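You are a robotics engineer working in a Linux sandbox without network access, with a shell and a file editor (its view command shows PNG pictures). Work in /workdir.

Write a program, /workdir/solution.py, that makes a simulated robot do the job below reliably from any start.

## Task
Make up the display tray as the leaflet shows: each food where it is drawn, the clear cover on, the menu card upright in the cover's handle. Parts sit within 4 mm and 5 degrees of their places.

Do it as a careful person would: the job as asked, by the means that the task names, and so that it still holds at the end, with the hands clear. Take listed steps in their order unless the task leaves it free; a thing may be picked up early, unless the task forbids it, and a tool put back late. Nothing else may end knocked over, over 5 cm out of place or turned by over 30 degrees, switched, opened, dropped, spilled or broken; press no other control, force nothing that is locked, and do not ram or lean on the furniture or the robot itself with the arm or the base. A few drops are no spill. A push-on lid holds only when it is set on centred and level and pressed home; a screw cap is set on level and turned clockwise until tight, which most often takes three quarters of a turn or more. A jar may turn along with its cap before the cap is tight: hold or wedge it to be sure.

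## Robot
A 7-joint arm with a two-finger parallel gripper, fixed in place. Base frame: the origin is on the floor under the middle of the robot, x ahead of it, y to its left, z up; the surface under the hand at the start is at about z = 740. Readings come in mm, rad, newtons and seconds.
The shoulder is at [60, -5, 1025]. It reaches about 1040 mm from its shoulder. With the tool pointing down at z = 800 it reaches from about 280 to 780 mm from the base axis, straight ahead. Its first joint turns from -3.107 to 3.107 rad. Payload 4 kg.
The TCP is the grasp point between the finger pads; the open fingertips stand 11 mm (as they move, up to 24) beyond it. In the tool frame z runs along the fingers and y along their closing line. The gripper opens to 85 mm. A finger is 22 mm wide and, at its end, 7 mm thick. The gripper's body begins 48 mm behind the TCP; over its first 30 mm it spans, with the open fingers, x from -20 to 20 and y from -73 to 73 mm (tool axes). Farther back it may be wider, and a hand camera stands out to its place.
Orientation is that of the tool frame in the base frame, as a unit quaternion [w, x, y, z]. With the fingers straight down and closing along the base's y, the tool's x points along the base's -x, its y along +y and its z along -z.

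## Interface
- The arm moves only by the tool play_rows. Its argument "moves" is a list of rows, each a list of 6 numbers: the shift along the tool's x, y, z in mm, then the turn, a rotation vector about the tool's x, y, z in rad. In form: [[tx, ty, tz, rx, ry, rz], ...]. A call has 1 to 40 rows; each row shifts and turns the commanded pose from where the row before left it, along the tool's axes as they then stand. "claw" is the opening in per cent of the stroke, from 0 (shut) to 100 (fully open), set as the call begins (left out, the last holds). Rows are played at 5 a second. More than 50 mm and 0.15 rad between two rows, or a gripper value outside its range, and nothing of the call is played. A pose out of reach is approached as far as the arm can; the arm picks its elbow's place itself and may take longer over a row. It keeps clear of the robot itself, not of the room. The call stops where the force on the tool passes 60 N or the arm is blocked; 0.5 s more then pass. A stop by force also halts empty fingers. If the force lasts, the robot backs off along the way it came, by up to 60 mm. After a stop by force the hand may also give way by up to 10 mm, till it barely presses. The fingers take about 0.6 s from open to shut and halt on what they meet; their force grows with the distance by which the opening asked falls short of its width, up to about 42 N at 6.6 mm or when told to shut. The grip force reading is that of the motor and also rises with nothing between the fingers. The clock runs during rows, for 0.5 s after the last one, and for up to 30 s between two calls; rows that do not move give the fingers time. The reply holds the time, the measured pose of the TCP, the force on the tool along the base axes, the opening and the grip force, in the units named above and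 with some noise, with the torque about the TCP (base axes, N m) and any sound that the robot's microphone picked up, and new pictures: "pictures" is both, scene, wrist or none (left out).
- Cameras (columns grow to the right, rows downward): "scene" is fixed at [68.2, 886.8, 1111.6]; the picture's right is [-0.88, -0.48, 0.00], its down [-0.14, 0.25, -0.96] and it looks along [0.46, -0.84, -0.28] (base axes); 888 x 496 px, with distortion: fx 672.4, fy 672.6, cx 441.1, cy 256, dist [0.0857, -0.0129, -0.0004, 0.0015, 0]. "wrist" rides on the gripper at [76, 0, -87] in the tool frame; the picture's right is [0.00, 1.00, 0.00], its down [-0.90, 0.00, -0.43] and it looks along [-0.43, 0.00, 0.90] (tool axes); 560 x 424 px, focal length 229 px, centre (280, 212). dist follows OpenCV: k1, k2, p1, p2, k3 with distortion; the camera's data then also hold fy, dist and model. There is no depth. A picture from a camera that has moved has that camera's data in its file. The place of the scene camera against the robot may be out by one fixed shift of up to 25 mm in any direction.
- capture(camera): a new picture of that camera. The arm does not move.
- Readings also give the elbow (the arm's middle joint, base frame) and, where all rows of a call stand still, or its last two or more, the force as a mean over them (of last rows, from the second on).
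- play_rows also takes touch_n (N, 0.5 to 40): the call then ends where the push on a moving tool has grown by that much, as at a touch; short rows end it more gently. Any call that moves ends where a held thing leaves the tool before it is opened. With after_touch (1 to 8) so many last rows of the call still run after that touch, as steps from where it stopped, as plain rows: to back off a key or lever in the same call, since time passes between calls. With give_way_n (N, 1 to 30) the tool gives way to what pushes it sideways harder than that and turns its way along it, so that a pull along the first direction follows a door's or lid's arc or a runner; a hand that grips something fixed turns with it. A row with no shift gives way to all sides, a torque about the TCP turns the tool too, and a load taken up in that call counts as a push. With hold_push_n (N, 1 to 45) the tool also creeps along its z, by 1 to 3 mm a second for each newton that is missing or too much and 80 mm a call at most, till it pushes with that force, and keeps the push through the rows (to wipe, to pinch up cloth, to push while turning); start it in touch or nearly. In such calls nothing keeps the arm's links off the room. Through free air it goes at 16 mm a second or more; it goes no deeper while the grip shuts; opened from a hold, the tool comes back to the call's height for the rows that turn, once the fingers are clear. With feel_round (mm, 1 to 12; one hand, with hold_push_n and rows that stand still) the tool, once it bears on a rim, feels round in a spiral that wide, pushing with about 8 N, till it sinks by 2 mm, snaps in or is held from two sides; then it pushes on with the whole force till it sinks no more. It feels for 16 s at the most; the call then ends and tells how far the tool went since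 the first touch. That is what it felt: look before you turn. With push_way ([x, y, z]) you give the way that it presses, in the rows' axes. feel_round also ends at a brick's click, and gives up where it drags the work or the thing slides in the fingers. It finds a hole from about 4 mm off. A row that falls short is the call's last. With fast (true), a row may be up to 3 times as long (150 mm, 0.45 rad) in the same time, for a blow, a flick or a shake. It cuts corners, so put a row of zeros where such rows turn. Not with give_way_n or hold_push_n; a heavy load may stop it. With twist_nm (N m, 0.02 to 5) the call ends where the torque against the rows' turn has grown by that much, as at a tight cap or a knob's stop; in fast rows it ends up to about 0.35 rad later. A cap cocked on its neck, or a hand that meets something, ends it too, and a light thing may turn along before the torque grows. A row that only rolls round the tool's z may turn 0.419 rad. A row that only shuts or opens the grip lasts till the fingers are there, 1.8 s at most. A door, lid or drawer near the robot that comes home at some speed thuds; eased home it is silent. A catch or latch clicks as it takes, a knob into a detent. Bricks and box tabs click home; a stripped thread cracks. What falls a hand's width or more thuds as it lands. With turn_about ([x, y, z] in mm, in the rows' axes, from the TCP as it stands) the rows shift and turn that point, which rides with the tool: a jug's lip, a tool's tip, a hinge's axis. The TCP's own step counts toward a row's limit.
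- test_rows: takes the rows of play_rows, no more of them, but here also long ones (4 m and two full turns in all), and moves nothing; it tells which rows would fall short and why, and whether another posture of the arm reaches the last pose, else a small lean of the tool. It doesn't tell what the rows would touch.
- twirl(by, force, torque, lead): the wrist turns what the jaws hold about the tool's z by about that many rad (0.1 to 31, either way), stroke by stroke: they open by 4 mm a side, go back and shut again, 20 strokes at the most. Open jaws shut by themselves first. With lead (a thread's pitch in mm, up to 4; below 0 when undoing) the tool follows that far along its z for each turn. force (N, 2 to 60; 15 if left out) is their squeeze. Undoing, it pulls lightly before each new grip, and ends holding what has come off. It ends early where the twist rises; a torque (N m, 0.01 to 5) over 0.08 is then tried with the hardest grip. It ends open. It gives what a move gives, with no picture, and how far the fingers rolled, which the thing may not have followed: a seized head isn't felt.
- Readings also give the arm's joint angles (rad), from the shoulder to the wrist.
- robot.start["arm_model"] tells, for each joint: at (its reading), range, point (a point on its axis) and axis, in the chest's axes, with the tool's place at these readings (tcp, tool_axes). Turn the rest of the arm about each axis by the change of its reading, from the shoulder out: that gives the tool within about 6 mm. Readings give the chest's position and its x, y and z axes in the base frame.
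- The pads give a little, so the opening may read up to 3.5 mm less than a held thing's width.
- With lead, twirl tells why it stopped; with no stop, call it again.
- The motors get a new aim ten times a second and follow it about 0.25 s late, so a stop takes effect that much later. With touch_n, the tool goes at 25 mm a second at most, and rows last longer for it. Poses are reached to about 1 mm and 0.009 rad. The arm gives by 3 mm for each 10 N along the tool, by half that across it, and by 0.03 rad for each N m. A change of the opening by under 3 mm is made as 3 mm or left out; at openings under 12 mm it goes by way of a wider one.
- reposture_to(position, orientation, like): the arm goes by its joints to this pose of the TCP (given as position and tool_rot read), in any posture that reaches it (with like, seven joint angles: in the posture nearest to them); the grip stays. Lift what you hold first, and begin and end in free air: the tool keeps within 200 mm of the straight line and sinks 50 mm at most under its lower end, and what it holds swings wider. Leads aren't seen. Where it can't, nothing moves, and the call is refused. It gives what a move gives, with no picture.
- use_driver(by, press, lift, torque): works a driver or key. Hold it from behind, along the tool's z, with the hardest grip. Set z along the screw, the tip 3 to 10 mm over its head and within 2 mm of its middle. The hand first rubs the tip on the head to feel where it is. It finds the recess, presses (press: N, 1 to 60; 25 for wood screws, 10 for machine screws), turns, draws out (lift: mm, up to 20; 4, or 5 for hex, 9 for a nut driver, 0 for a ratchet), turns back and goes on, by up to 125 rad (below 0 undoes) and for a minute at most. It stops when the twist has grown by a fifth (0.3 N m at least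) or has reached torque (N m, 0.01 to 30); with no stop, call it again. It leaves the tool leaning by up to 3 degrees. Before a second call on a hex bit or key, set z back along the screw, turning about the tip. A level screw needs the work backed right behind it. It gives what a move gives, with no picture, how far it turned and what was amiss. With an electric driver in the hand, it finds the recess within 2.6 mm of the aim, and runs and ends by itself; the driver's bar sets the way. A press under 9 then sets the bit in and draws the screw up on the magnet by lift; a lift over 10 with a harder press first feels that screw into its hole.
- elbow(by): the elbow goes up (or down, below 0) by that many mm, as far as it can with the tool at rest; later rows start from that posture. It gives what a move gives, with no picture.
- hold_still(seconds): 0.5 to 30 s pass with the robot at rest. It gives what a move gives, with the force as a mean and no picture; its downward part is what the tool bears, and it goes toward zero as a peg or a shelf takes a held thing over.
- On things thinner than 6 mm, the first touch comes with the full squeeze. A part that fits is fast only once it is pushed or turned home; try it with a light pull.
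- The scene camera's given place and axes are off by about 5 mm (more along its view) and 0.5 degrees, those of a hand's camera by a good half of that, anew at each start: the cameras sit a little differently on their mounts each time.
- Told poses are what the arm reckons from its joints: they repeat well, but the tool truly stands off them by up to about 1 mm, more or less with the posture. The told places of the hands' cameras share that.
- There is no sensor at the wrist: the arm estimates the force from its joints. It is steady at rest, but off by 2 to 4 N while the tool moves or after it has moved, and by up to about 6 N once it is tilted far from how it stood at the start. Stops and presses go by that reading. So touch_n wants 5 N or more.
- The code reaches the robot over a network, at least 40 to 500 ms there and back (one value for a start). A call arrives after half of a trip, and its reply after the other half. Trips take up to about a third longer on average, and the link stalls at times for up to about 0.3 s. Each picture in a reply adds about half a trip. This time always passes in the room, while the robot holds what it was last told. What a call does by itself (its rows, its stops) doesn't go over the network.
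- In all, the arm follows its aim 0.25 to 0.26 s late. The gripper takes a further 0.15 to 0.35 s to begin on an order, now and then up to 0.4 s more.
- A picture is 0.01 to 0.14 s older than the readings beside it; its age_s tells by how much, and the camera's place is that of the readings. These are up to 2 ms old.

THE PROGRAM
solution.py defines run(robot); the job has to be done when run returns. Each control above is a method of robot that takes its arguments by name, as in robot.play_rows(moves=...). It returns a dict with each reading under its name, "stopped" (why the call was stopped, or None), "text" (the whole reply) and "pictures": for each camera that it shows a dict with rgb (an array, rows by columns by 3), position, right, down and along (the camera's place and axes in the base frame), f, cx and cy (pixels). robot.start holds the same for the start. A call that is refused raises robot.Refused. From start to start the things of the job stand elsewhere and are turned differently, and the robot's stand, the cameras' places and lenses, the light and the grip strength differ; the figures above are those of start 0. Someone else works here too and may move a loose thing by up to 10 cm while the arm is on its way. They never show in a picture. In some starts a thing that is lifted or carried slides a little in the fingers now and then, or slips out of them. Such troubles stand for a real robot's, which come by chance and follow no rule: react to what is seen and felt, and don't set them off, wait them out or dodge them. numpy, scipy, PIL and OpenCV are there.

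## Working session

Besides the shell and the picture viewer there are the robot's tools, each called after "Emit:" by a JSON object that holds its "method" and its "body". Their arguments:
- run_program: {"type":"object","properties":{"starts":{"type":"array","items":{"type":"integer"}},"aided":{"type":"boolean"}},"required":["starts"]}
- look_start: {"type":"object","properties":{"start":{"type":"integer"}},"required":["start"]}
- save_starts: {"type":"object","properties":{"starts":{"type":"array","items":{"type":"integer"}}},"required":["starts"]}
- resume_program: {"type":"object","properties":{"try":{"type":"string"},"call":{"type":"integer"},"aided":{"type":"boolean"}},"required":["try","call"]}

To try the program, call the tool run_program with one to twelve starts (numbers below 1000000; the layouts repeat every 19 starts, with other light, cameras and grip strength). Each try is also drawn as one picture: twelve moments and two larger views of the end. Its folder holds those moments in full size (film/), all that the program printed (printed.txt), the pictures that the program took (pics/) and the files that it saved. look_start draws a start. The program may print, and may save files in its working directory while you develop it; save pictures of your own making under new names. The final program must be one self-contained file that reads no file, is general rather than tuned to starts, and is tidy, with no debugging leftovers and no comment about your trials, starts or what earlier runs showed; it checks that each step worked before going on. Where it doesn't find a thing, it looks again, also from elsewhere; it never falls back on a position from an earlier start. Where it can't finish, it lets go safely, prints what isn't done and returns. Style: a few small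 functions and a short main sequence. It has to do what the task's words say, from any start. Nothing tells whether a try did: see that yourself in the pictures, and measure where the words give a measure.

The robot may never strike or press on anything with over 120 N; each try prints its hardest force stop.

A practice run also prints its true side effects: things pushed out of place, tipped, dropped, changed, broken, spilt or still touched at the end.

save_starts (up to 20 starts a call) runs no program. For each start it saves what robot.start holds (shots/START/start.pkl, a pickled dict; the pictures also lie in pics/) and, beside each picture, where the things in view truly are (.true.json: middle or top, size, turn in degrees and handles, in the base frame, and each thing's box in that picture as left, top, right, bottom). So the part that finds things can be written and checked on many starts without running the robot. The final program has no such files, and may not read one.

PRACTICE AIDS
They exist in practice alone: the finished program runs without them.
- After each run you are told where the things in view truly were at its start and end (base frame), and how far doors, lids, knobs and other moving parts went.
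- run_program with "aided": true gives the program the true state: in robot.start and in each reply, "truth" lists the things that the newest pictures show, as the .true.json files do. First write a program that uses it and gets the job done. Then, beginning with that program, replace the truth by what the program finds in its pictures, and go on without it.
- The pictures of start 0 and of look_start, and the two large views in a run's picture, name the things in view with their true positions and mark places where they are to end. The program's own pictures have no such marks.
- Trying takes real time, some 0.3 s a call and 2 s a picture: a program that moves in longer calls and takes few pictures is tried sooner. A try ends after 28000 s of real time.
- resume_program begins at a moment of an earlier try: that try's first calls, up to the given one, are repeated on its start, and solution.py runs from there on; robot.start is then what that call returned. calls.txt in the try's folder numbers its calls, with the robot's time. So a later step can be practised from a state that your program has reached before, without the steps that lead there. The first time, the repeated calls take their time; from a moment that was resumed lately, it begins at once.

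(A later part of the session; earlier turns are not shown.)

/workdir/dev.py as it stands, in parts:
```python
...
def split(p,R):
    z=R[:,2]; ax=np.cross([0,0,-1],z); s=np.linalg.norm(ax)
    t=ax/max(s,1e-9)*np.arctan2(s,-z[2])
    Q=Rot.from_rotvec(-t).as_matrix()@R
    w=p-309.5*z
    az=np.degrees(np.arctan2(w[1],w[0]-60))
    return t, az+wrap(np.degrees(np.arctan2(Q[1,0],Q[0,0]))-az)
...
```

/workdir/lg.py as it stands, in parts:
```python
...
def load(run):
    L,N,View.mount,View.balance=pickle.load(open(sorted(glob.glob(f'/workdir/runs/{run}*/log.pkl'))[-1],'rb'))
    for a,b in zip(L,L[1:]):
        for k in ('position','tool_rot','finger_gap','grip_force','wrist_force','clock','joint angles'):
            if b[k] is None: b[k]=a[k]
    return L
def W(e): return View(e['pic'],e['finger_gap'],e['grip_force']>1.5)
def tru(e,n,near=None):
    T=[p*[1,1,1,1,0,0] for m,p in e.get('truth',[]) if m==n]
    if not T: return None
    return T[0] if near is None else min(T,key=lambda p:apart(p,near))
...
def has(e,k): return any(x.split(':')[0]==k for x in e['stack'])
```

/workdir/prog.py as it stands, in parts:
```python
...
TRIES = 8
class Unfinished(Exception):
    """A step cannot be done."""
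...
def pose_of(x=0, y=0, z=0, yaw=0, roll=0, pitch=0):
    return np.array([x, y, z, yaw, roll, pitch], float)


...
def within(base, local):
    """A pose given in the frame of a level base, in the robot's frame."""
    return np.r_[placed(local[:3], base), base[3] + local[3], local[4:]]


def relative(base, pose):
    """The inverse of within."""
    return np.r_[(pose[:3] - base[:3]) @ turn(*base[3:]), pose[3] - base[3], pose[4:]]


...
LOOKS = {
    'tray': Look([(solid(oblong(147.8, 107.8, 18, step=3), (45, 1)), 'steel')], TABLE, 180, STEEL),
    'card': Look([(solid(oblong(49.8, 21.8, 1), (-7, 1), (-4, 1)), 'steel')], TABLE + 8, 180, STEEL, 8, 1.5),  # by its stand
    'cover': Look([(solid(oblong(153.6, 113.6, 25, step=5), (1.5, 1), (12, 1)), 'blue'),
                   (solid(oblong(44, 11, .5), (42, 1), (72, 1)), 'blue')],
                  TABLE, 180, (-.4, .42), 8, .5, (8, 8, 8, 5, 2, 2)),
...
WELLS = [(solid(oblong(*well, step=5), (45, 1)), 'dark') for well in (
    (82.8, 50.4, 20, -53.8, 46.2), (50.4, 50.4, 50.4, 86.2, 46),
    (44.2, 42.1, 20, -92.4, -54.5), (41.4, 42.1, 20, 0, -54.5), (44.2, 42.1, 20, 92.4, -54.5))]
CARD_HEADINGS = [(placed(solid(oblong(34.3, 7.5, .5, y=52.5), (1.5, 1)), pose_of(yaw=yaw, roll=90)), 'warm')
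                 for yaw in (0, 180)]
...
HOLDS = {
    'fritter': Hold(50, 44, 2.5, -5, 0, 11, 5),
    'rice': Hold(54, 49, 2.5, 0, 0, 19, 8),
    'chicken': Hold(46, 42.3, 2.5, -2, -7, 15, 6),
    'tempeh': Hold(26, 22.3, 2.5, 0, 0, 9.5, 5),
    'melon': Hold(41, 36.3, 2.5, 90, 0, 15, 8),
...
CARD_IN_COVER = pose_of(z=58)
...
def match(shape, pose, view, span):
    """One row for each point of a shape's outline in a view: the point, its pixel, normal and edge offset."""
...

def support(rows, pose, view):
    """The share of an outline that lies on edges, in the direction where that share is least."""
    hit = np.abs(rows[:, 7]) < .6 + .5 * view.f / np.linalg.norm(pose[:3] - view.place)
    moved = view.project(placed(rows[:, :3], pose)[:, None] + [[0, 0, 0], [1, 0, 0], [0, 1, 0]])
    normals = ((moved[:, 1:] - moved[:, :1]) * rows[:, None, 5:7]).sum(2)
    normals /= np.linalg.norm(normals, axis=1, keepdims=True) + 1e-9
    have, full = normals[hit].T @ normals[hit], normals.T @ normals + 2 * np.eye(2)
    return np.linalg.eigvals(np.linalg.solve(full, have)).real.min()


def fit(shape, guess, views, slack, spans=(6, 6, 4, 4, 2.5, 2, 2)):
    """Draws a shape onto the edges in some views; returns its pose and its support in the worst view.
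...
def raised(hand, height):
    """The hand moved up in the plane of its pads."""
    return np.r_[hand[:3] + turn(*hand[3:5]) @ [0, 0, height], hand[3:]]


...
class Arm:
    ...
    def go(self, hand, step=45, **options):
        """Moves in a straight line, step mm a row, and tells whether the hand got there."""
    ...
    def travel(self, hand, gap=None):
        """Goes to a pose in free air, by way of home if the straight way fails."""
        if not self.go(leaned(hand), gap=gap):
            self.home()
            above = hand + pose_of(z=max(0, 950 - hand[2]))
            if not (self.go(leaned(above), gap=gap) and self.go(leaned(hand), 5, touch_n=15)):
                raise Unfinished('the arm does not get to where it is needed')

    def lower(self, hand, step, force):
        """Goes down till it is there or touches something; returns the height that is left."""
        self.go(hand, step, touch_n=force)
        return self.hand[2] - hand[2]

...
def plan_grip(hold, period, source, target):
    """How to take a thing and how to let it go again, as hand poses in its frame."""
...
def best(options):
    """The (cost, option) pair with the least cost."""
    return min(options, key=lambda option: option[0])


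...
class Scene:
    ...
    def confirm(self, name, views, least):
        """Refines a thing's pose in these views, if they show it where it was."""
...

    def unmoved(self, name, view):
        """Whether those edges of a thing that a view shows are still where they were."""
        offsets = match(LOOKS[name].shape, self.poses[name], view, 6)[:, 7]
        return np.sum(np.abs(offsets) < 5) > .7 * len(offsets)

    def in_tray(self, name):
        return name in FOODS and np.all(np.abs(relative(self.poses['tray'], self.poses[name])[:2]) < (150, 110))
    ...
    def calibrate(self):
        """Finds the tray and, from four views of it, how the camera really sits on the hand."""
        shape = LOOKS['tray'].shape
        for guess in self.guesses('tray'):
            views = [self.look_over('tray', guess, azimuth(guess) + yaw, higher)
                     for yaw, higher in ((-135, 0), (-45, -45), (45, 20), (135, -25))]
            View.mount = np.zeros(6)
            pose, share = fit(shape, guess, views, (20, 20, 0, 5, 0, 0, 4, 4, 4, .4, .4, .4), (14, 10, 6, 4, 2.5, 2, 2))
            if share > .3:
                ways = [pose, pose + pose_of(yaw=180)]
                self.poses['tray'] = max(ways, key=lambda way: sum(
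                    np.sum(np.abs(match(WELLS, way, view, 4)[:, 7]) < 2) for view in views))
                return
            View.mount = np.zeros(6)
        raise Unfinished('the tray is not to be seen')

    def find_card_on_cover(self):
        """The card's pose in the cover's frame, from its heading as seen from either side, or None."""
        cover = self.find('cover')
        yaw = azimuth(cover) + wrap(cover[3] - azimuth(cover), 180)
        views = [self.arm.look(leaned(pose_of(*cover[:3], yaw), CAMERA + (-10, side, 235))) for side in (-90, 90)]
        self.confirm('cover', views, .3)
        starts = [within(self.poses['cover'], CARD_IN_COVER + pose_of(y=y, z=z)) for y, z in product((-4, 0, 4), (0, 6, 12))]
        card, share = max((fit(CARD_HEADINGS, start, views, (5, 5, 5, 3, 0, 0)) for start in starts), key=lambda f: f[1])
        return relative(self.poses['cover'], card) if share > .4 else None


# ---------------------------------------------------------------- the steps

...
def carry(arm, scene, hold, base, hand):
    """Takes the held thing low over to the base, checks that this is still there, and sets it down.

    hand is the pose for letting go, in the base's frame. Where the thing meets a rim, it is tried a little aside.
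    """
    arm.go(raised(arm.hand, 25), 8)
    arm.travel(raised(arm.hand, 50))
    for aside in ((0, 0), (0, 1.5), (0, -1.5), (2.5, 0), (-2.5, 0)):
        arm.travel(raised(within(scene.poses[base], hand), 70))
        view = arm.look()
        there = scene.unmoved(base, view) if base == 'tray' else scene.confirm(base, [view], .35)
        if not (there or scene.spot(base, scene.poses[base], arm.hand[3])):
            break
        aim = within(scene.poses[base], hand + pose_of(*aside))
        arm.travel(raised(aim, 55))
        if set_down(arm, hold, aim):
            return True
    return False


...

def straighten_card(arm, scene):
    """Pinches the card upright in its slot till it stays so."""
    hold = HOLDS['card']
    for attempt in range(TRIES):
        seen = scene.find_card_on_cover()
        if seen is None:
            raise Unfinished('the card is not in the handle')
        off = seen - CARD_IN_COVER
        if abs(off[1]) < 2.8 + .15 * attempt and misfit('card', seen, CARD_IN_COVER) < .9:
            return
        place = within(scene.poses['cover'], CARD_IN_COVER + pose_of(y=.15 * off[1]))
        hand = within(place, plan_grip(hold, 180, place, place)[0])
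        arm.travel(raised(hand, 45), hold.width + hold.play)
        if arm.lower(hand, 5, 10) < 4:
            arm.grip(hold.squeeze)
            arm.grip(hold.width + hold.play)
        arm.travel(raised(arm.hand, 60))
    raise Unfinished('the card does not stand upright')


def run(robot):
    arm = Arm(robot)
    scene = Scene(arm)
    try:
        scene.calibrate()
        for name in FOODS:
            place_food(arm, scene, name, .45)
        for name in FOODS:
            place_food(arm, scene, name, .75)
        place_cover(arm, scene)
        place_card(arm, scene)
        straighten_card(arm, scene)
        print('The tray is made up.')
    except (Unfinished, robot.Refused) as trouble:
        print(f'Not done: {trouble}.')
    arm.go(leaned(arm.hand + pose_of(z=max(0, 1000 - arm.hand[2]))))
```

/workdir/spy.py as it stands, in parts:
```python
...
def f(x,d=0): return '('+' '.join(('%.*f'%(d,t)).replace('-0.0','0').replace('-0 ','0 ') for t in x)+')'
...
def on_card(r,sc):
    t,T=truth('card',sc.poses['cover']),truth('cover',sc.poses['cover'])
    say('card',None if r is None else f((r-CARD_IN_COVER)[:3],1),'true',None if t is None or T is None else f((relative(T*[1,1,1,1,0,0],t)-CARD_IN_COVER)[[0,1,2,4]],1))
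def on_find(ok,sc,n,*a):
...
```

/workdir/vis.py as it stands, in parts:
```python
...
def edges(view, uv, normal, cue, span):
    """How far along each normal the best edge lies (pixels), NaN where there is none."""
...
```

View /workdir/v/show.png

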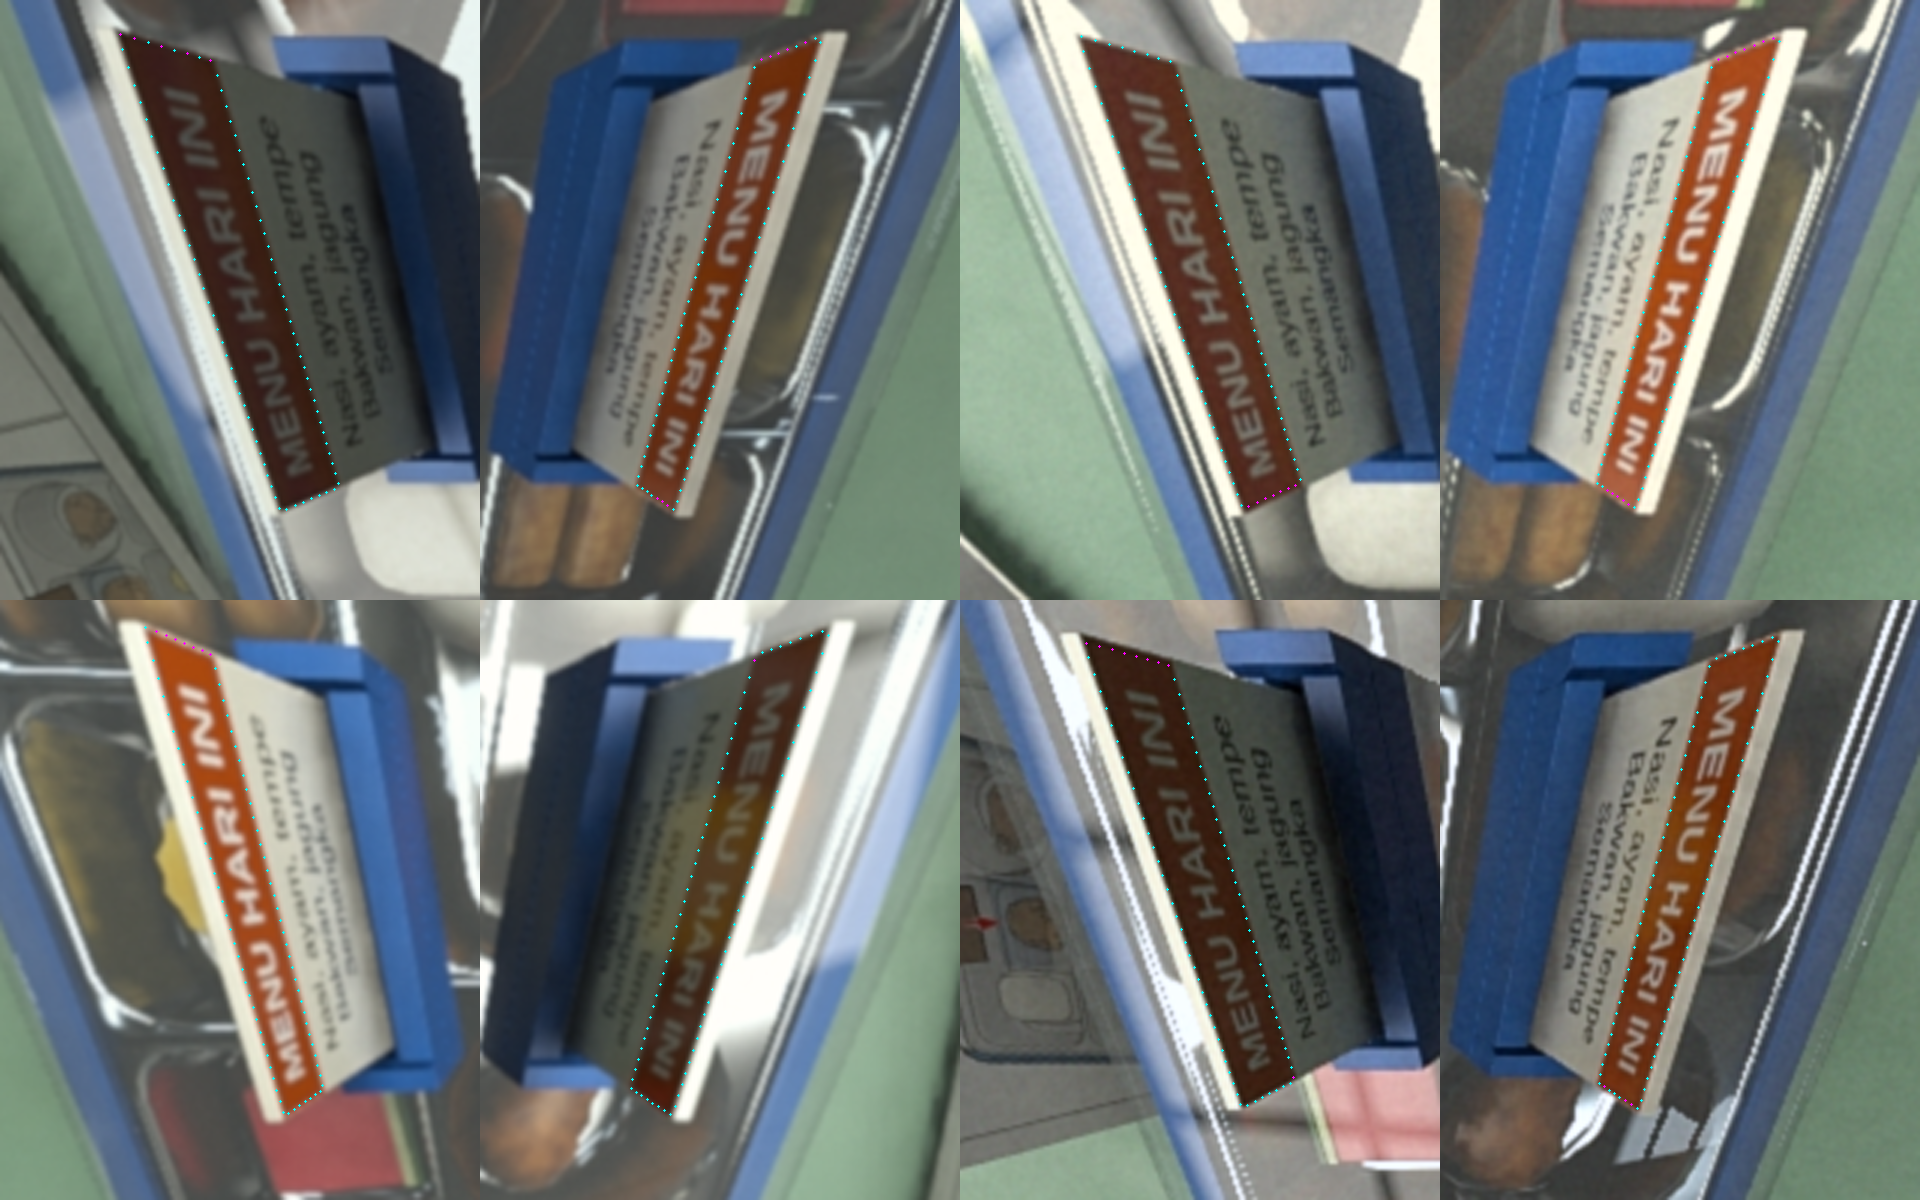

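```bash
cd /workdir && python - <<'E'
s=open('prog.py').read()
def rep(a,b):
    global s
    assert s.count(a)==1,(s.count(a),a)
    s=s.replace(a,b)
rep('''    def unmoved(self, name, view):
        """Whether those edges of a thing that a view shows are still where they were."""
        offsets = match(LOOKS[name].shape, self.poses[name], view, 6)[:, 7]
        return np.sum(np.abs(offsets) < 5) > .7 * len(offsets)

''','')
rep('''def support(rows, pose, view):''','''def agreement(shape, pose, view, within_pixels):
    """The share of an outline in a view that lies near edges."""
    offsets = match(shape, pose, view, within_pixels + 1)[:, 7]
    return np.sum(np.abs(offsets) < within_pixels) / max(len(offsets), 1)


def support(rows, pose, view):''')
rep("scene.unmoved(base, view) if base == 'tray' else scene.confirm(base, [view], .35)","scene.confirm(base, [view], .35) if base == 'cover' else agreement(LOOKS[base].shape, scene.poses[base], view, 5) > .7")
rep('''                self.poses['tray'] = max(ways, key=lambda way: sum(
                    np.sum(np.abs(match(WELLS, way, view, 4)[:, 7]) < 2) for view in views))
''','''                self.poses['tray'] = max(ways, key=lambda way: sum(agreement(WELLS, way, view, 2) for view in views))
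''')
a=s.index("        starts = [within(self.poses['cover']"); b=s.index("# ---------------------------------------------------------------- the steps")
s=s[:a]+'''        cover, found = self.poses['cover'], []
        for z, roll in product((0, 6, 12), (-5, 0, 5)):
            card, _ = fit(CARD_HEADINGS, within(cover, CARD_IN_COVER + pose_of(z=z, roll=roll)), views, (5, 1, 5, 3, 3, 0))
            found.append((-min(agreement(CARD_HEADINGS, card, view, 2) for view in views), card))
        doubt, card = best(found)
        return relative(cover, card) if doubt < -.6 else None


'''+s[b:]
a=s.index("def straighten_card("); b=s.index("def run(")
s=s[:a]+'''def straighten_card(arm, scene):
    """Pinches the card upright and into the middle of its slot till it stays so."""
    hold = HOLDS['card']
    for attempt in range(TRIES):
        seen = scene.find_card_on_cover()
        if seen is None:
            raise Unfinished('the card is not in the handle')
        x, _, z, _, lean, _ = seen - CARD_IN_COVER
        if np.hypot(x, z) < 1.7 + .2 * attempt and abs(lean) < 3 + .2 * attempt:
            return
        source, target = (within(scene.poses['cover'], CARD_IN_COVER + pose_of(along, -.13 * lean)) for along in (x, 0))
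        grip = plan_grip(hold, 180, source, target)[0]
        arm.travel(raised(within(source, grip), 45), hold.width + hold.play)
        if arm.lower(within(source, grip), 5, 10) < 4:
            arm.grip(hold.squeeze)
            arm.go(within(target, grip), 2)
            arm.grip(hold.width + hold.play)
        arm.travel(raised(arm.hand, 60))
    raise Unfinished('the card does not stand upright')


'''+s[b:]
open('prog.py','w').write(s)
s=open('spy.py').read()
s=s.replace("f((r-CARD_IN_COVER)[:3],1)","f((r-CARD_IN_COVER)[[0,1,2,4]],1)")
open('spy.py','w').write(s)
E
python - <<'E'
import sys; sys.path.insert(0,'/workdir')
from lg import *
# check that the tray's way round still comes out clearly
for p in sorted(glob.glob('runs/03[34]*/log.pkl')):
    L=load(p.split('/')[1]); E=[e for e in L if 'pic' in e and has(e,'calibrate') and has(e,'look_over')]; T=tru(E[0],'tray')
    print(p[5:16],[round(sum(agreement(WELLS,T+pose_of(yaw=y),W(e),2) for e in E),2) for y in (0,180)],end='; ')
E
```

```text
033_start22 [np.float64(2.01), np.float64(1.17)]; 033_start36 [np.float64(2.2), np.float64(1.21)]; 033_start40 [np.float64(2.46), np.float64(1.44)]; 033_start42 [np.float64(2.5), np.float64(1.39)]; 034_start36 [np.float64(2.15), np.float64(1.13)]; 034_start42 [np.float64(2.54), np.float64(1.47)]; 034_start43 [np.float64(2.44), np.float64(1.29)]; 034_start44 [np.float64(2.39), np.float64(1.23)]; 034_start45 [np.float64(2.52), np.float64(1.52)]; 034_start46 [np.float64(2.65), np.float64(1.35)]; 034_start47 [np.float64(2.27), np.float64(1.18)]; 034_start48 [np.float64(2.36), np.float64(1.35)]; 
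```

Emit:
{"method": "run_program", "body": {"starts": [49,50,51,52,53,54,55,56,57,58,59,60], "aided": true}}

```text
start 49: the program ran to its end; ended at 269 s after 109 calls; force stops 0; side effects: none; picture: runs/035_start49/film.png
truly, at the start (base frame, mm): display tray middle [625.0, 20.0, 763.0], turned 165.0 degrees; rice block middle [674.0, 440.0, 763.0], turned -19.0 degrees; vegetable fritter middle [651.0, 362.0, 755.0], turned -89.0 degrees; fried chicken piece middle [620.0, 287.0, 759.0], turned -12.0 degrees; tempeh finger middle [583.0, 493.0, 753.0], turned -21.0 degrees; tempeh finger middle [567.0, 441.0, 753.0], turned -16.0 degrees; corn round middle [544.0, 382.0, 761.0], turned -109.0 degrees; watermelon block middle [522.0, 313.0, 757.0], turned -113.0 degrees; clear tray cover middle [694.0, -364.0, 776.0], turned -124.0 degrees; menu card middle [840.0, 301.0, 778.0], turned -89.0 degrees
truly, at the end (base frame, mm): display tray middle [625.0, 21.0, 763.0], turned 165.0 degrees; rice block middle [563.0, -53.0, 762.0], turned -15.0 degrees; vegetable fritter middle [581.0, 20.0, 754.0], turned 164.0 degrees; fried chicken piece middle [620.0, 287.0, 759.0], turned -12.0 degrees; tempeh finger middle [583.0, 493.0, 753.0], turned -21.0 degrees; tempeh finger middle [567.0, 441.0, 753.0], turned -16.0 degrees; corn round middle [544.0, 382.0, 761.0], turned -109.0 degrees; watermelon block middle [522.0, 313.0, 757.0], turned -113.0 degrees; clear tray cover middle [694.0, -364.0, 776.0], turned -124.0 degrees; menu card middle [840.0, 301.0, 778.0], turned -89.0 degrees; portion pan middle [599.0, 384.0, 746.0], turned -109.0 degrees; card stand middle [841.0, 302.0, 751.0], turned 1.0 degrees
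78 unconfirmed chicken
78 move failed chicken 60.4
82 unconfirmed chicken
82 move failed chicken 60.4
86 unconfirmed chicken
86 move failed chicken 60.4
90 unconfirmed chicken
90 move failed chicken 60.4
94 unconfirmed chicken
94 move failed chicken 60.4
98 unconfirmed chicken
98 move failed chicken 60.4
102 unconfirmed chicken
102 move failed chicken 60.4
106 unconfirmed chicken
106 move failed chicken 60.4
Not done: the chicken does not come to its place.
107 END 133.07: fri 1.4/1, ric 2.3/0, chi 174.1/123, inn 519.2/89, out 532.3/89, mel 280.7/8, cor 396.2/9, cov 392.9/71, car 363.6/16/t2

start 50: the program ran to its end; ended at 580 s after 301 calls; force stops 0; side effects: none; picture: runs/035_start50/film.png
truly, at the start (base frame, mm): display tray middle [526.0, 45.0, 763.0], turned -101.0 degrees; rice block middle [541.0, 474.0, 763.0], turned 18.0 degrees; vegetable fritter middle [570.0, 398.0, 755.0], turned -52.0 degrees; fried chicken piece middle [591.0, 319.0, 759.0], turned 25.0 degrees; tempeh finger middle [436.0, 460.0, 753.0], turned 16.0 degrees; tempeh finger middle [455.0, 410.0, 753.0], turned 21.0 degrees; corn round middle [473.0, 348.0, 761.0], turned -72.0 degrees; watermelon block middle [497.0, 280.0, 757.0], turned -76.0 degrees; clear tray cover middle [629.0, -380.0, 776.0], turned 61.0 degrees; menu card middle [742.0, 265.0, 778.0], turned -109.0 degrees; portion pan middle [516.0, 383.0, 746.0], turned -72.0 degrees; card stand middle [743.0, 264.0, 751.0], turned -19.0 degrees
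truly, at the end (base frame, mm): display tray middle [524.0, 45.0, 763.0], turned -101.0 degrees; rice block middle [601.0, -14.0, 762.0], turned 77.0 degrees; vegetable fritter middle [529.0, 0.0, 754.0], turned -102.0 degrees; fried chicken piece middle [434.0, 17.0, 758.0], turned -40.0 degrees; tempeh finger middle [618.0, 61.0, 753.0], turned -11.0 degrees; tempeh finger middle [623.0, 93.0, 753.0], turned -11.0 degrees; corn round middle [533.0, 95.0, 760.0], turned -75.0 degrees; watermelon block middle [446.0, 111.0, 756.0], turned -11.0 degrees; clear tray cover middle [525.0, 44.0, 813.0], turned 80.0 degrees; menu card middle [525.0, 44.0, 865.0], turned 170.0 degrees; portion pan middle [516.0, 383.0, 746.0], turned -72.0 degrees; card stand middle [744.0, 264.0, 751.0], turned -19.0 degrees
183 find rice (0.0 -2.0 0.0 6.9) 
185 rice (-1.8 -0.1 6.5) true (-0.8 -0.2 0.0 0.0)
200 find rice (-0.3 -2.7 0.0 8.3) 
200 rice (-1.8 0.4 7.0) true (0.2 0.0 -1.0 0.0)
274 card (-0.4 1.1 0.2 5.3) true (0.6 2.2 0.0 5.0)
286 card (0.9 1.1 0.2 5.2) true (-0.3 2.0 0.0 5.0)
298 card (-0.4 0.3 0.2 0.6) true (0.0 0.0 0.0 0.0)
The tray is made up.
299 END 0.40: fri 0.3/1, ric 1.2/2, chi 1.1/1, inn 0.4/0, out 1.0/0, mel 1.1/0, cor 0.7/0, cov 1.4/1, car 1.4/1

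start 51: the program ran to its end; ended at 600 s after 292 calls; force stops 0; side effects: none; picture: runs/035_start51/film.png
truly, at the start (base frame, mm): display tray middle [591.0, -105.0, 763.0], turned -74.0 degrees; rice block middle [666.0, 320.0, 763.0], turned -21.0 degrees; vegetable fritter middle [641.0, 242.0, 755.0], turned -91.0 degrees; fried chicken piece middle [607.0, 168.0, 759.0], turned -14.0 degrees; tempeh finger middle [577.0, 376.0, 753.0], turned -23.0 degrees; tempeh finger middle [559.0, 324.0, 753.0], turned -18.0 degrees; corn round middle [534.0, 265.0, 761.0], turned -111.0 degrees; watermelon block middle [510.0, 197.0, 757.0], turned -115.0 degrees; clear tray cover middle [589.0, -456.0, 776.0], turned 57.0 degrees; menu card middle [787.0, 170.0, 778.0], turned -72.0 degrees; portion pan middle [590.0, 265.0, 746.0], turned -111.0 degrees
truly, at the end (base frame, mm): display tray middle [590.0, -106.0, 763.0], turned -74.0 degrees; rice block middle [687.0, -124.0, 762.0], turned -75.0 degrees; vegetable fritter middle [615.0, -145.0, 754.0], turned -74.0 degrees; fried chicken piece middle [523.0, -171.0, 758.0], turned -13.0 degrees; tempeh finger middle [665.0, -48.0, 753.0], turned 16.0 degrees; tempeh finger middle [655.0, -18.0, 753.0], turned 16.0 degrees; corn round middle [575.0, -57.0, 760.0], turned -126.0 degrees; watermelon block middle [490.0, -83.0, 756.0], turned 16.0 degrees; clear tray cover middle [589.0, -106.0, 813.0], turned 106.0 degrees; menu card middle [590.0, -106.0, 865.0], turned 16.0 degrees; portion pan middle [590.0, 265.0, 746.0], turned -111.0 degrees; card stand middle [790.0, 171.0, 751.0], turned 18.0 degrees
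42 find rice (1.4 1.7 0.0 -3.4) 
139 outer tempeh (-5.0 -0.6 0.3) true (-2.8 -0.3 0.0 0.0)
289 card (-0.8 0.2 0.2 0.3) true (1.0 -0.3 0.0 0.0)
The tray is made up.
290 END 0.59: fri 1.1/0, ric 1.1/1, chi 1.7/1, inn 1.4/0, out 2.4/0, mel 1.5/0, cor 0.9/1, cov 1.0/0, car 0.0/0

start 52: the program ran to its end; ended at 501 s after 263 calls; force stops 0; side effects: none; picture: runs/035_start52/film.png
truly, at the start (base frame, mm): display tray middle [596.0, -171.0, 763.0], turned -12.0 degrees; rice block middle [621.0, 228.0, 763.0], turned -4.0 degrees; vegetable fritter middle [619.0, 147.0, 755.0], turned -74.0 degrees; fried chicken piece middle [610.0, 66.0, 759.0], turned 3.0 degrees; tempeh finger middle [518.0, 255.0, 753.0], turned -6.0 degrees; tempeh finger middle [517.0, 201.0, 753.0], turned -1.0 degrees; corn round middle [511.0, 137.0, 761.0], turned -94.0 degrees; watermelon block middle [508.0, 65.0, 757.0], turned -98.0 degrees; clear tray cover middle [541.0, -599.0, 776.0], turned -44.0 degrees; menu card middle [811.0, 71.0, 778.0], turned -108.0 degrees
truly, at the end (base frame, mm): display tray middle [599.0, -171.0, 763.0], turned -12.0 degrees; rice block middle [677.0, -93.0, 775.0], turned 0.0 degrees; vegetable fritter middle [643.0, -178.0, 754.0], turned -59.0 degrees; fried chicken piece middle [623.0, -264.0, 758.0], turned 169.0 degrees; tempeh finger middle [563.0, -71.0, 757.0], turned 77.0 degrees; tempeh finger middle [542.0, -62.0, 756.0], turned 77.0 degrees; corn round middle [552.0, -153.0, 760.0], turned -87.0 degrees; watermelon block middle [518.0, -239.0, 770.0], turned 76.0 degrees; clear tray cover middle [597.0, -169.0, 813.0], turned -12.0 degrees; menu card middle [597.0, -168.0, 865.0], turned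 -102.0 degrees; leaflet middle [885.0, -229.0, 873.0], turned -88.0 degrees; card stand middle [814.0, 70.0, 751.0], turned -19.0 degrees; portion pan middle [564.0, 154.0, 746.0], turned -94.0 degrees
236 cover (-1.5 0.7 0.0 0.1 -0.1 0) true (-1.5 -2.4 0.0 0.0)
260 card (-0.5 -1.0 0.1 -0.6) true (-1.0 -0.2 0.0 0.0)
The tray is made up.
261 END 36.00: fri 11.0/47, ric 19.4/12/t40, chi 2.5/121/t180, inn 22.1/1/t42, out 10.3/1/t42, mel 15.2/2/t90, cor 7.9/2, cov 2.8/0, car 3.6/0

start 53: the program ran to its end; ended at 566 s after 284 calls; force stops 0; side effects: none; picture: runs/035_start53/film.png
truly, at the start (base frame, mm): display tray middle [588.0, -62.0, 763.0], turned 84.0 degrees; rice block middle [660.0, 340.0, 763.0], turned 16.0 degrees; vegetable fritter middle [685.0, 263.0, 755.0], turned -54.0 degrees; fried chicken piece middle [702.0, 183.0, 759.0], turned 23.0 degrees; tempeh finger middle [554.0, 331.0, 753.0], turned 14.0 degrees; tempeh finger middle [571.0, 280.0, 753.0], turned 19.0 degrees; corn round middle [586.0, 218.0, 761.0], turned -74.0 degrees; watermelon block middle [607.0, 149.0, 757.0], turned -78.0 degrees; clear tray cover middle [636.0, -407.0, 776.0], turned -98.0 degrees; menu card middle [865.0, 121.0, 778.0], turned -106.0 degrees
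truly, at the end (base frame, mm): display tray middle [590.0, -63.0, 763.0], turned 84.0 degrees; rice block middle [508.0, -12.0, 762.0], turned 84.0 degrees; vegetable fritter middle [582.0, -19.0, 754.0], turned 84.0 degrees; fried chicken piece middle [678.0, -29.0, 758.0], turned 144.0 degrees; tempeh finger middle [494.0, -119.0, 753.0], turned -6.0 degrees; tempeh finger middle [497.0, -88.0, 753.0], turned -7.0 degrees; corn round middle [585.0, -114.0, 760.0], turned -71.0 degrees; watermelon block middle [673.0, -122.0, 756.0], turned 174.0 degrees; clear tray cover middle [591.0, -63.0, 813.0], turned -96.0 degrees; menu card middle [591.0, -62.0, 865.0], turned 174.0 degrees; portion pan middle [630.0, 251.0, 746.0], turned -74.0 degrees; card stand middle [871.0, 123.0, 751.0], turned -14.0 degrees
281 card (1.1 -0.1 0.3 -0.6) true (0.1 -1.0 0 0.0)
The tray is made up.
282 END 0.35: fri 0.7/0, ric 1.4/0, chi 1.3/0, inn 1.1/1, out 0.7/0, mel 1.0/0, cor 0.4/1, cov 1.0/0, car 1.4/0

start 54: the program ran to its end; ended at 650 s after 353 calls; force stops 0; side effects: none; picture: runs/035_start54/film.png
truly, at the start (base frame, mm): display tray middle [676.0, 37.0, 763.0], turned 1.0 degrees; rice block middle [634.0, 473.0, 763.0], turned 4.0 degrees; vegetable fritter middle [643.0, 392.0, 755.0], turned -66.0 degrees; fried chicken piece middle [645.0, 311.0, 759.0], turned 11.0 degrees; tempeh finger middle [529.0, 486.0, 753.0], turned 2.0 degrees; tempeh finger middle [535.0, 432.0, 753.0], turned 7.0 degrees; corn round middle [537.0, 368.0, 761.0], turned -86.0 degrees; watermelon block middle [545.0, 297.0, 757.0], turned -90.0 degrees; clear tray cover middle [596.0, -264.0, 776.0], turned -88.0 degrees; menu card middle [796.0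, 305.0, 778.0], turned -58.0 degrees
truly, at the end (base frame, mm): display tray middle [676.0, 37.0, 763.0], turned 1.0 degrees; rice block middle [717.0, 127.0, 762.0], turned 1.0 degrees; vegetable fritter middle [720.0, 51.0, 754.0], turned 0.0 degrees; fried chicken piece middle [720.0, -45.0, 758.0], turned 60.0 degrees; tempeh finger middle [640.0, 126.0, 753.0], turned 91.0 degrees; tempeh finger middle [609.0, 126.0, 753.0], turned 91.0 degrees; corn round middle [623.0, 36.0, 760.0], turned -103.0 degrees; watermelon block middle [626.0, -51.0, 756.0], turned 91.0 degrees; clear tray cover middle [677.0, 38.0, 813.0], turned 1.0 degrees; menu card middle [676.0, 39.0, 865.0], turned -89.0 degrees
30 ! place_food:fritter ['travel', 'carry', 'move:fritter'] 1: the held thing left the tool; the commande [] (642 393 813) 44.0
35 move failed fritter 52.8
326 card (0.0 -1.5 0.3 -5.7) true (0.0 2.0 0.0 5.0)
338 card (0.8 -1.6 0.2 -5.8) true (0.0 2.0 0.0 5.0)
350 card (-1.0 -1.1 -0.1 -0.2) true (-1.0 -1.0 0.0 1.0)
The tray is made up.
351 END 0.53: fri 0.9/1, ric 1.3/0, chi 2.1/1, inn 0.8/0, out 1.3/0, mel 2.0/0, cor 2.0/1, cov 1.4/0, car 2.0/0

start 55: the program ran to its end; ended at 545 s after 255 calls; force stops 0; side effects: none; picture: runs/035_start55/film.png
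truly, at the start (base frame, mm): display tray middle [709.0, -117.0, 763.0], turned -12.0 degrees; rice block middle [709.0, 298.0, 763.0], turned -16.0 degrees; vegetable fritter middle [690.0, 218.0, 755.0], turned -86.0 degrees; fried chicken piece middle [664.0, 141.0, 759.0], turned -9.0 degrees; tempeh finger middle [615.0, 346.0, 753.0], turned -18.0 degrees; tempeh finger middle [602.0, 293.0, 753.0], turned -13.0 degrees; corn round middle [582.0, 232.0, 761.0], turned -106.0 degrees; watermelon block middle [564.0, 162.0, 757.0], turned -110.0 degrees; clear tray cover middle [575.0, -507.0, 776.0], turned 54.0 degrees; menu card middle [872.0, 202.0, 778.0], turned -88.0 degrees
truly, at the end (base frame, mm): display tray middle [709.0, -117.0, 763.0], turned -12.0 degrees; rice block middle [769.0, -39.0, 762.0], turned -12.0 degrees; vegetable fritter middle [756.0, -113.0, 754.0], turned -12.0 degrees; fried chicken piece middle [734.0, -209.0, 758.0], turned 48.0 degrees; tempeh finger middle [665.0, -17.0, 753.0], turned 78.0 degrees; tempeh finger middle [694.0, -23.0, 753.0], turned 77.0 degrees; corn round middle [660.0, -106.0, 760.0], turned -117.0 degrees; watermelon block middle [640.0, -193.0, 756.0], turned 78.0 degrees; clear tray cover middle [709.0, -118.0, 813.0], turned -13.0 degrees; menu card middle [709.0, -118.0, 865.0], turned -103.0 degrees; leaflet middle [995.0, -193.0, 873.0], turned -88.0 degrees
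138 outer tempeh (1.1 -0.3 0.5) true (0.3 2.2 0.0 0.0)
202 outer tempeh (1.0 -0.2 0.7) true (0.3 2.2 0.0 0.0)
252 card (0.1 -1.0 -0.2 -0.7) true (0.0 0.0 0.0 0.0)
The tray is made up.
253 END 0.55: fri 1.9/0, ric 0.9/0, chi 1.1/0, inn 0.3/1, out 2.2/0, mel 0.8/0, cor 1.0/2, cov 1.0/1, car 1.0/1

start 56: the program ran to its end; ended at 276 s after 129 calls; force stops 0; side effects: none; picture: runs/035_start56/film.png
truly, at the start (base frame, mm): display tray middle [642.0, -102.0, 763.0], turned -90.0 degrees; rice block middle [609.0, 342.0, 763.0], turned -15.0 degrees; vegetable fritter middle [591.0, 263.0, 755.0], turned -85.0 degrees; fried chicken piece middle [566.0, 185.0, 759.0], turned -8.0 degrees; tempeh finger middle [513.0, 388.0, 753.0], turned -17.0 degrees; tempeh finger middle [501.0, 336.0, 753.0], turned -12.0 degrees; corn round middle [483.0, 274.0, 761.0], turned -105.0 degrees; watermelon block middle [467.0, 204.0, 757.0], turned -109.0 degrees; clear tray cover middle [611.0, -435.0, 776.0], turned 121.0 degrees; menu card middle [779.0, 129.0, 778.0], turned -108.0 degrees; portion pan middle [538.0, 280.0, 746.0], turned -105.0 degrees
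truly, at the end (base frame, mm): display tray middle [641.0, -103.0, 763.0], turned -90.0 degrees; rice block middle [721.0, -50.0, 774.0], turned -77.0 degrees; vegetable fritter middle [654.0, -146.0, 754.0], turned -91.0 degrees; fried chicken piece middle [566.0, 185.0, 759.0], turned -8.0 degrees; tempeh finger middle [513.0, 388.0, 753.0], turned -17.0 degrees; tempeh finger middle [501.0, 336.0, 753.0], turned -12.0 degrees; corn round middle [483.0, 274.0, 761.0], turned -105.0 degrees; watermelon block middle [467.0, 204.0, 757.0], turned -109.0 degrees; clear tray cover middle [611.0, -435.0, 776.0], turned 121.0 degrees; menu card middle [779.0, 129.0, 778.0], turned -108.0 degrees; leaflet middle [965.0, -86.0, 873.0], turned -88.0 degrees; card stand middle [781.0, 129.0, 751.0], turned -18.0 degrees
51 ! place_food:rice ['travel', 'carry', 'move:rice'] 12: the held thing left the tool; the command [] (729 -147 840) 48.7
56 move failed rice 56.7
58 no rice at (729 -147)
70 survey 480
72 find rice (-3.5 -3.5 10.0 0.2) tilt 63
77 ! place_food:rice ['lower', 'pick_up:rice', 'move:rice'] 6: the force on the tool changed by as much a [] (720 -47 803) 60.8
78 move failed rice 60.8
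80 find rice (-3.0 -1.7 11.0 0) tilt 64
85 ! place_food:rice ['lower', 'pick_up:rice', 'move:rice'] 7: the force on the tool changed by as much a [] (722 -47 803) 60.8
86 move failed rice 60.8
88 find rice (-3.2 -2.5 12.0 -1.4) tilt 62
93 ! place_food:rice ['lower', 'pick_up:rice', 'move:rice'] 7: the force on the tool changed by as much a [] (720 -47 803) 60.8
94 move failed rice 60.8
96 find rice (-2.6 -1.3 13.0 -1.0) tilt 62
101 ! place_food:rice ['lower', 'pick_up:rice', 'move:rice'] 6: the force on the tool changed by as much a [] (720 -48 803) 60.8
102 move failed rice 60.8
104 find rice (-3.0 -2.0 14.0 -1.4) tilt 61
109 ! place_food:rice ['lower', 'pick_up:rice', 'move:rice'] 7: the force on the tool changed by as much a [] (719 -48 803) 60.8
110 move failed rice 60.8
112 find rice (-2.6 -1.5 14.0 -2.6) tilt 59
117 ! place_food:rice ['lower', 'pick_up:rice', 'move:rice'] 7: the force on the tool changed by as much a [] (719 -48 803) 60.8
118 move failed rice 60.8
120 find rice (-0.8 -6.2 14.0 -16.4) tilt 58
125 ! place_food:rice ['lower', 'pick_up:rice', 'move:rice'] 7: the force on the tool changed by as much a [] (715 -50 803) 61.1
126 move failed rice 60.8
Not done: the rice does not come to its place.
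127 END 116.32: fri 0.4/1, ric 97.2/13/t58, chi 332.4/22, inn 465.3/12, out 437.7/12, mel 269.7/109, cor 362.3/11, cov 335.4/31, car 283.6/72/t2

start 57: the program ran to its end; ended at 549 s after 238 calls; force stops 0; side effects: none; picture: runs/035_start57/film.png
truly, at the start (base frame, mm): display tray middle [442.0, -10.0, 763.0], turned -46.0 degrees; rice block middle [604.0, 473.0, 763.0], turned 8.0 degrees; vegetable fritter middle [618.0, 392.0, 755.0], turned -62.0 degrees; fried chicken piece middle [624.0, 311.0, 759.0], turned 15.0 degrees; tempeh finger middle [498.0, 479.0, 753.0], turned 6.0 degrees; tempeh finger middle [507.0, 426.0, 753.0], turned 11.0 degrees; corn round middle [513.0, 362.0, 761.0], turned -82.0 degrees; watermelon block middle [525.0, 291.0, 757.0], turned -86.0 degrees; clear tray cover middle [556.0, -341.0, 776.0], turned -94.0 degrees; menu card middle [761.0, 279.0, 778.0], turned -84.0 degrees
truly, at the end (base frame, mm): display tray middle [442.0, -12.0, 763.0], turned -46.0 degrees; rice block middle [537.0, 19.0, 762.0], turned -46.0 degrees; vegetable fritter middle [482.0, -33.0, 754.0], turned -46.0 degrees; fried chicken piece middle [413.0, -102.0, 758.0], turned 15.0 degrees; tempeh finger middle [482.0, 75.0, 753.0], turned 44.0 degrees; tempeh finger middle [461.0, 97.0, 753.0], turned 44.0 degrees; corn round middle [407.0, 25.0, 760.0], turned -97.0 degrees; watermelon block middle [345.0, -38.0, 756.0], turned 45.0 degrees; clear tray cover middle [441.0, -13.0, 813.0], turned -46.0 degrees; menu card middle [439.0, -13.0, 865.0], turned -136.0 degrees
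235 card (1.3 -0.5 0.2 -0.2) true (1.4 -1.4 0.0 0.0)
The tray is made up.
236 END 0.79: fri 1.1/0, ric 2.0/0, chi 0.7/1, inn 0.8/0, out 0.9/0, mel 2.6/1, cor 0.5/0, cov 1.4/0, car 3.2/0

start 58: the program ran to its end; ended at 694 s after 338 calls; force stops 0; side effects: none; picture: runs/035_start58/film.png
truly, at the start (base frame, mm): display tray middle [555.0, -120.0, 763.0], turned -92.0 degrees; rice block middle [565.0, 280.0, 763.0], turned 22.0 degrees; vegetable fritter middle [599.0, 206.0, 755.0], turned -48.0 degrees; fried chicken piece middle [626.0, 129.0, 759.0], turned 29.0 degrees; tempeh finger middle [461.0, 259.0, 753.0], turned 20.0 degrees; tempeh finger middle [484.0, 210.0, 753.0], turned 25.0 degrees; corn round middle [506.0, 150.0, 761.0], turned -68.0 degrees; watermelon block middle [536.0, 84.0, 757.0], turned -72.0 degrees; clear tray cover middle [624.0, -451.0, 776.0], turned -114.0 degrees; menu card middle [764.0, 63.0, 778.0], turned -58.0 degrees; portion pan middle [547.0, 188.0, 746.0], turned -68.0 degrees; card stand middle [765.0, 64.0, 751.0], turned 32.0 degrees
truly, at the end (base frame, mm): display tray middle [554.0, -120.0, 763.0], turned -92.0 degrees; rice block middle [639.0, -164.0, 762.0], turned 88.0 degrees; vegetable fritter middle [566.0, -164.0, 754.0], turned -92.0 degrees; fried chicken piece middle [469.0, -161.0, 758.0], turned -31.0 degrees; tempeh finger middle [643.0, -89.0, 753.0], turned -3.0 degrees; tempeh finger middle [644.0, -58.0, 753.0], turned -2.0 degrees; corn round middle [554.0, -70.0, 760.0], turned -64.0 degrees; watermelon block middle [467.0, -65.0, 756.0], turned -2.0 degrees; clear tray cover middle [556.0, -120.0, 813.0], turned -92.0 degrees; menu card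 middle [556.0, -119.0, 865.0], turned -2.0 degrees; portion pan middle [547.0, 188.0, 746.0], turned -68.0 degrees; card stand middle [765.0, 64.0, 751.0], turned 32.0 degrees
53 ! place_food:rice ['travel', 'carry', 'move:rice'] 1: the held thing left the tool; the commande [] (641 -165 826) 47.9
58 move failed rice 57.1
60 rice (4.0 -3.2 -3.8) true (4.6 -3.9 -3.0 0.0)
239 inner tempeh (1.5 4.4 -4.3) true (1.5 5.5 -5.0 0.0)
323 card (-0.5 0.5 0.3 4.7) true (0.1 -2.0 0.0 5.0)
335 card (-0.5 0.3 0.3 1.8) true (0.0 -1.0 0.0 2.0)
The tray is made up.
336 END 0.63: fri 0.4/0, ric 2.5/0, chi 0.6/1, inn 1.1/1, out 1.5/0, mel 0.9/0, cor 2.0/2, cov 2.0/0, car 2.2/0/t2

start 59: the program ran to its end; ended at 582 s after 277 calls; force stops 0; side effects: none; picture: runs/035_start59/film.png
truly, at the start (base frame, mm): display tray middle [379.0, -482.0, 763.0], turned 90.0 degrees; rice block middle [741.0, -213.0, 763.0], turned -43.0 degrees; vegetable fritter middle [688.0, -276.0, 755.0], turned -113.0 degrees; fried chicken piece middle [630.0, -332.0, 759.0], turned -36.0 degrees; tempeh finger middle [678.0, -128.0, 753.0], turned -45.0 degrees; tempeh finger middle [643.0, -169.0, 753.0], turned -40.0 degrees; corn round middle [598.0, -215.0, 761.0], turned -133.0 degrees; watermelon block middle [551.0, -269.0, 757.0], turned -137.0 degrees; clear tray cover middle [95.0, -750.0, 776.0], turned -131.0 degrees; menu card middle [722.0, -384.0, 778.0], turned -145.0 degrees
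truly, at the end (base frame, mm): display tray middle [380.0, -482.0, 763.0], turned 90.0 degrees; rice block middle [294.0, -439.0, 762.0], turned -90.0 degrees; vegetable fritter middle [368.0, -437.0, 754.0], turned 91.0 degrees; fried chicken piece middle [464.0, -436.0, 758.0], turned 150.0 degrees; tempeh finger middle [291.0, -514.0, 753.0], turned 0.0 degrees; tempeh finger middle [293.0, -546.0, 753.0], turned -1.0 degrees; corn round middle [381.0, -532.0, 760.0], turned -143.0 degrees; watermelon block middle [469.0, -531.0, 756.0], turned -180.0 degrees; clear tray cover middle [381.0, -480.0, 813.0], turned -90.0 degrees; menu card middle [380.0, -480.0, 865.0], turned 180.0 degrees; portion pan middle [650.0, -235.0, 746.0], turned -133.0 degrees
41 fritter (0.2 2.9 -0.6) true (1.2 2.7 0.0 0.0)
274 card (-1.0 0.1 0.2 0.3) true (1.0 0 0.0 0.0)
The tray is made up.
275 END 0.71: fri 2.1/1, ric 2.0/0, chi 1.7/0, inn 2.0/0, out 2.8/1, mel 2.0/0, cor 1.4/2, cov 2.2/0, car 2.0/0

start 60: the program ran to its end; ended at 820 s after 357 calls; force stops 0; side effects: none; picture: runs/035_start60/film.png
truly, at the start (base frame, mm): display tray middle [595.0, -70.0, 763.0], turned -95.0 degrees; rice block middle [571.0, 429.0, 763.0], turned 1.0 degrees; vegetable fritter middle [576.0, 347.0, 755.0], turned -69.0 degrees; fried chicken piece middle [574.0, 266.0, 759.0], turned 8.0 degrees; tempeh finger middle [467.0, 446.0, 753.0], turned -1.0 degrees; tempeh finger middle [470.0, 393.0, 753.0], turned 4.0 degrees; corn round middle [469.0, 328.0, 761.0], turned -89.0 degrees; watermelon block middle [473.0, 257.0, 757.0], turned -93.0 degrees; clear tray cover middle [640.0, -391.0, 776.0], turned 98.0 degrees; menu card middle [783.0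, 185.0, 778.0], turned -88.0 degrees; portion pan middle [521.0, 350.0, 746.0], turned -89.0 degrees; card stand middle [784.0, 185.0, 751.0], turned 2.0 degrees
truly, at the end (base frame, mm): display tray middle [594.0, -69.0, 763.0], turned -95.0 degrees; rice block middle [677.0, -118.0, 762.0], turned 84.0 degrees; vegetable fritter middle [603.0, -114.0, 754.0], turned -96.0 degrees; fried chicken piece middle [506.0, -106.0, 758.0], turned -37.0 degrees; tempeh finger middle [689.0, -12.0, 753.0], turned -5.0 degrees; corn round middle [599.0, -17.0, 760.0], turned -95.0 degrees; watermelon block middle [510.0, -11.0, 756.0], turned -5.0 degrees; clear tray cover middle [595.0, -70.0, 813.0], turned 85.0 degrees; menu card middle [771.0, 47.0, 741.0], turned -47.0 degrees; card stand middle [786.0, 185.0, 751.0], turned 3.0 degrees; leaflet middle [929.0, -10.0, 873.0], turned -90.0 degrees; portion pan middle [521.0, 350.0, 746.0], turned -89.0 degrees
229 ! place_cover ['travel', 'carry', 'move:cover'] 2: the held thing left the tool; the commande [] (640 -392 887) 0.0
234 move failed cover 38.1
265 ! place_card ['travel', 'carry', 'move:card'] 8: the held thing left the tool; the commande [] (680 46 927) 0.0
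270 move failed card 22.7
272 no card at (680 46)
284 survey 480
294 move failed card 34.8
304 move failed card 34.8
314 move failed card 34.8
324 move failed card 34.8
334 move failed card 34.8
344 move failed card 34.8
354 move failed card 34.8
Not done: the card does not come out of its stand.
355 END 57.99: fri 0.8/1, ric 1.8/1, chi 0.5/2, inn 1.1/1, out 1.2/0, mel 0.6/0, cor 1.3/0, cov 1.4/0, car 232.0/42/t90
```

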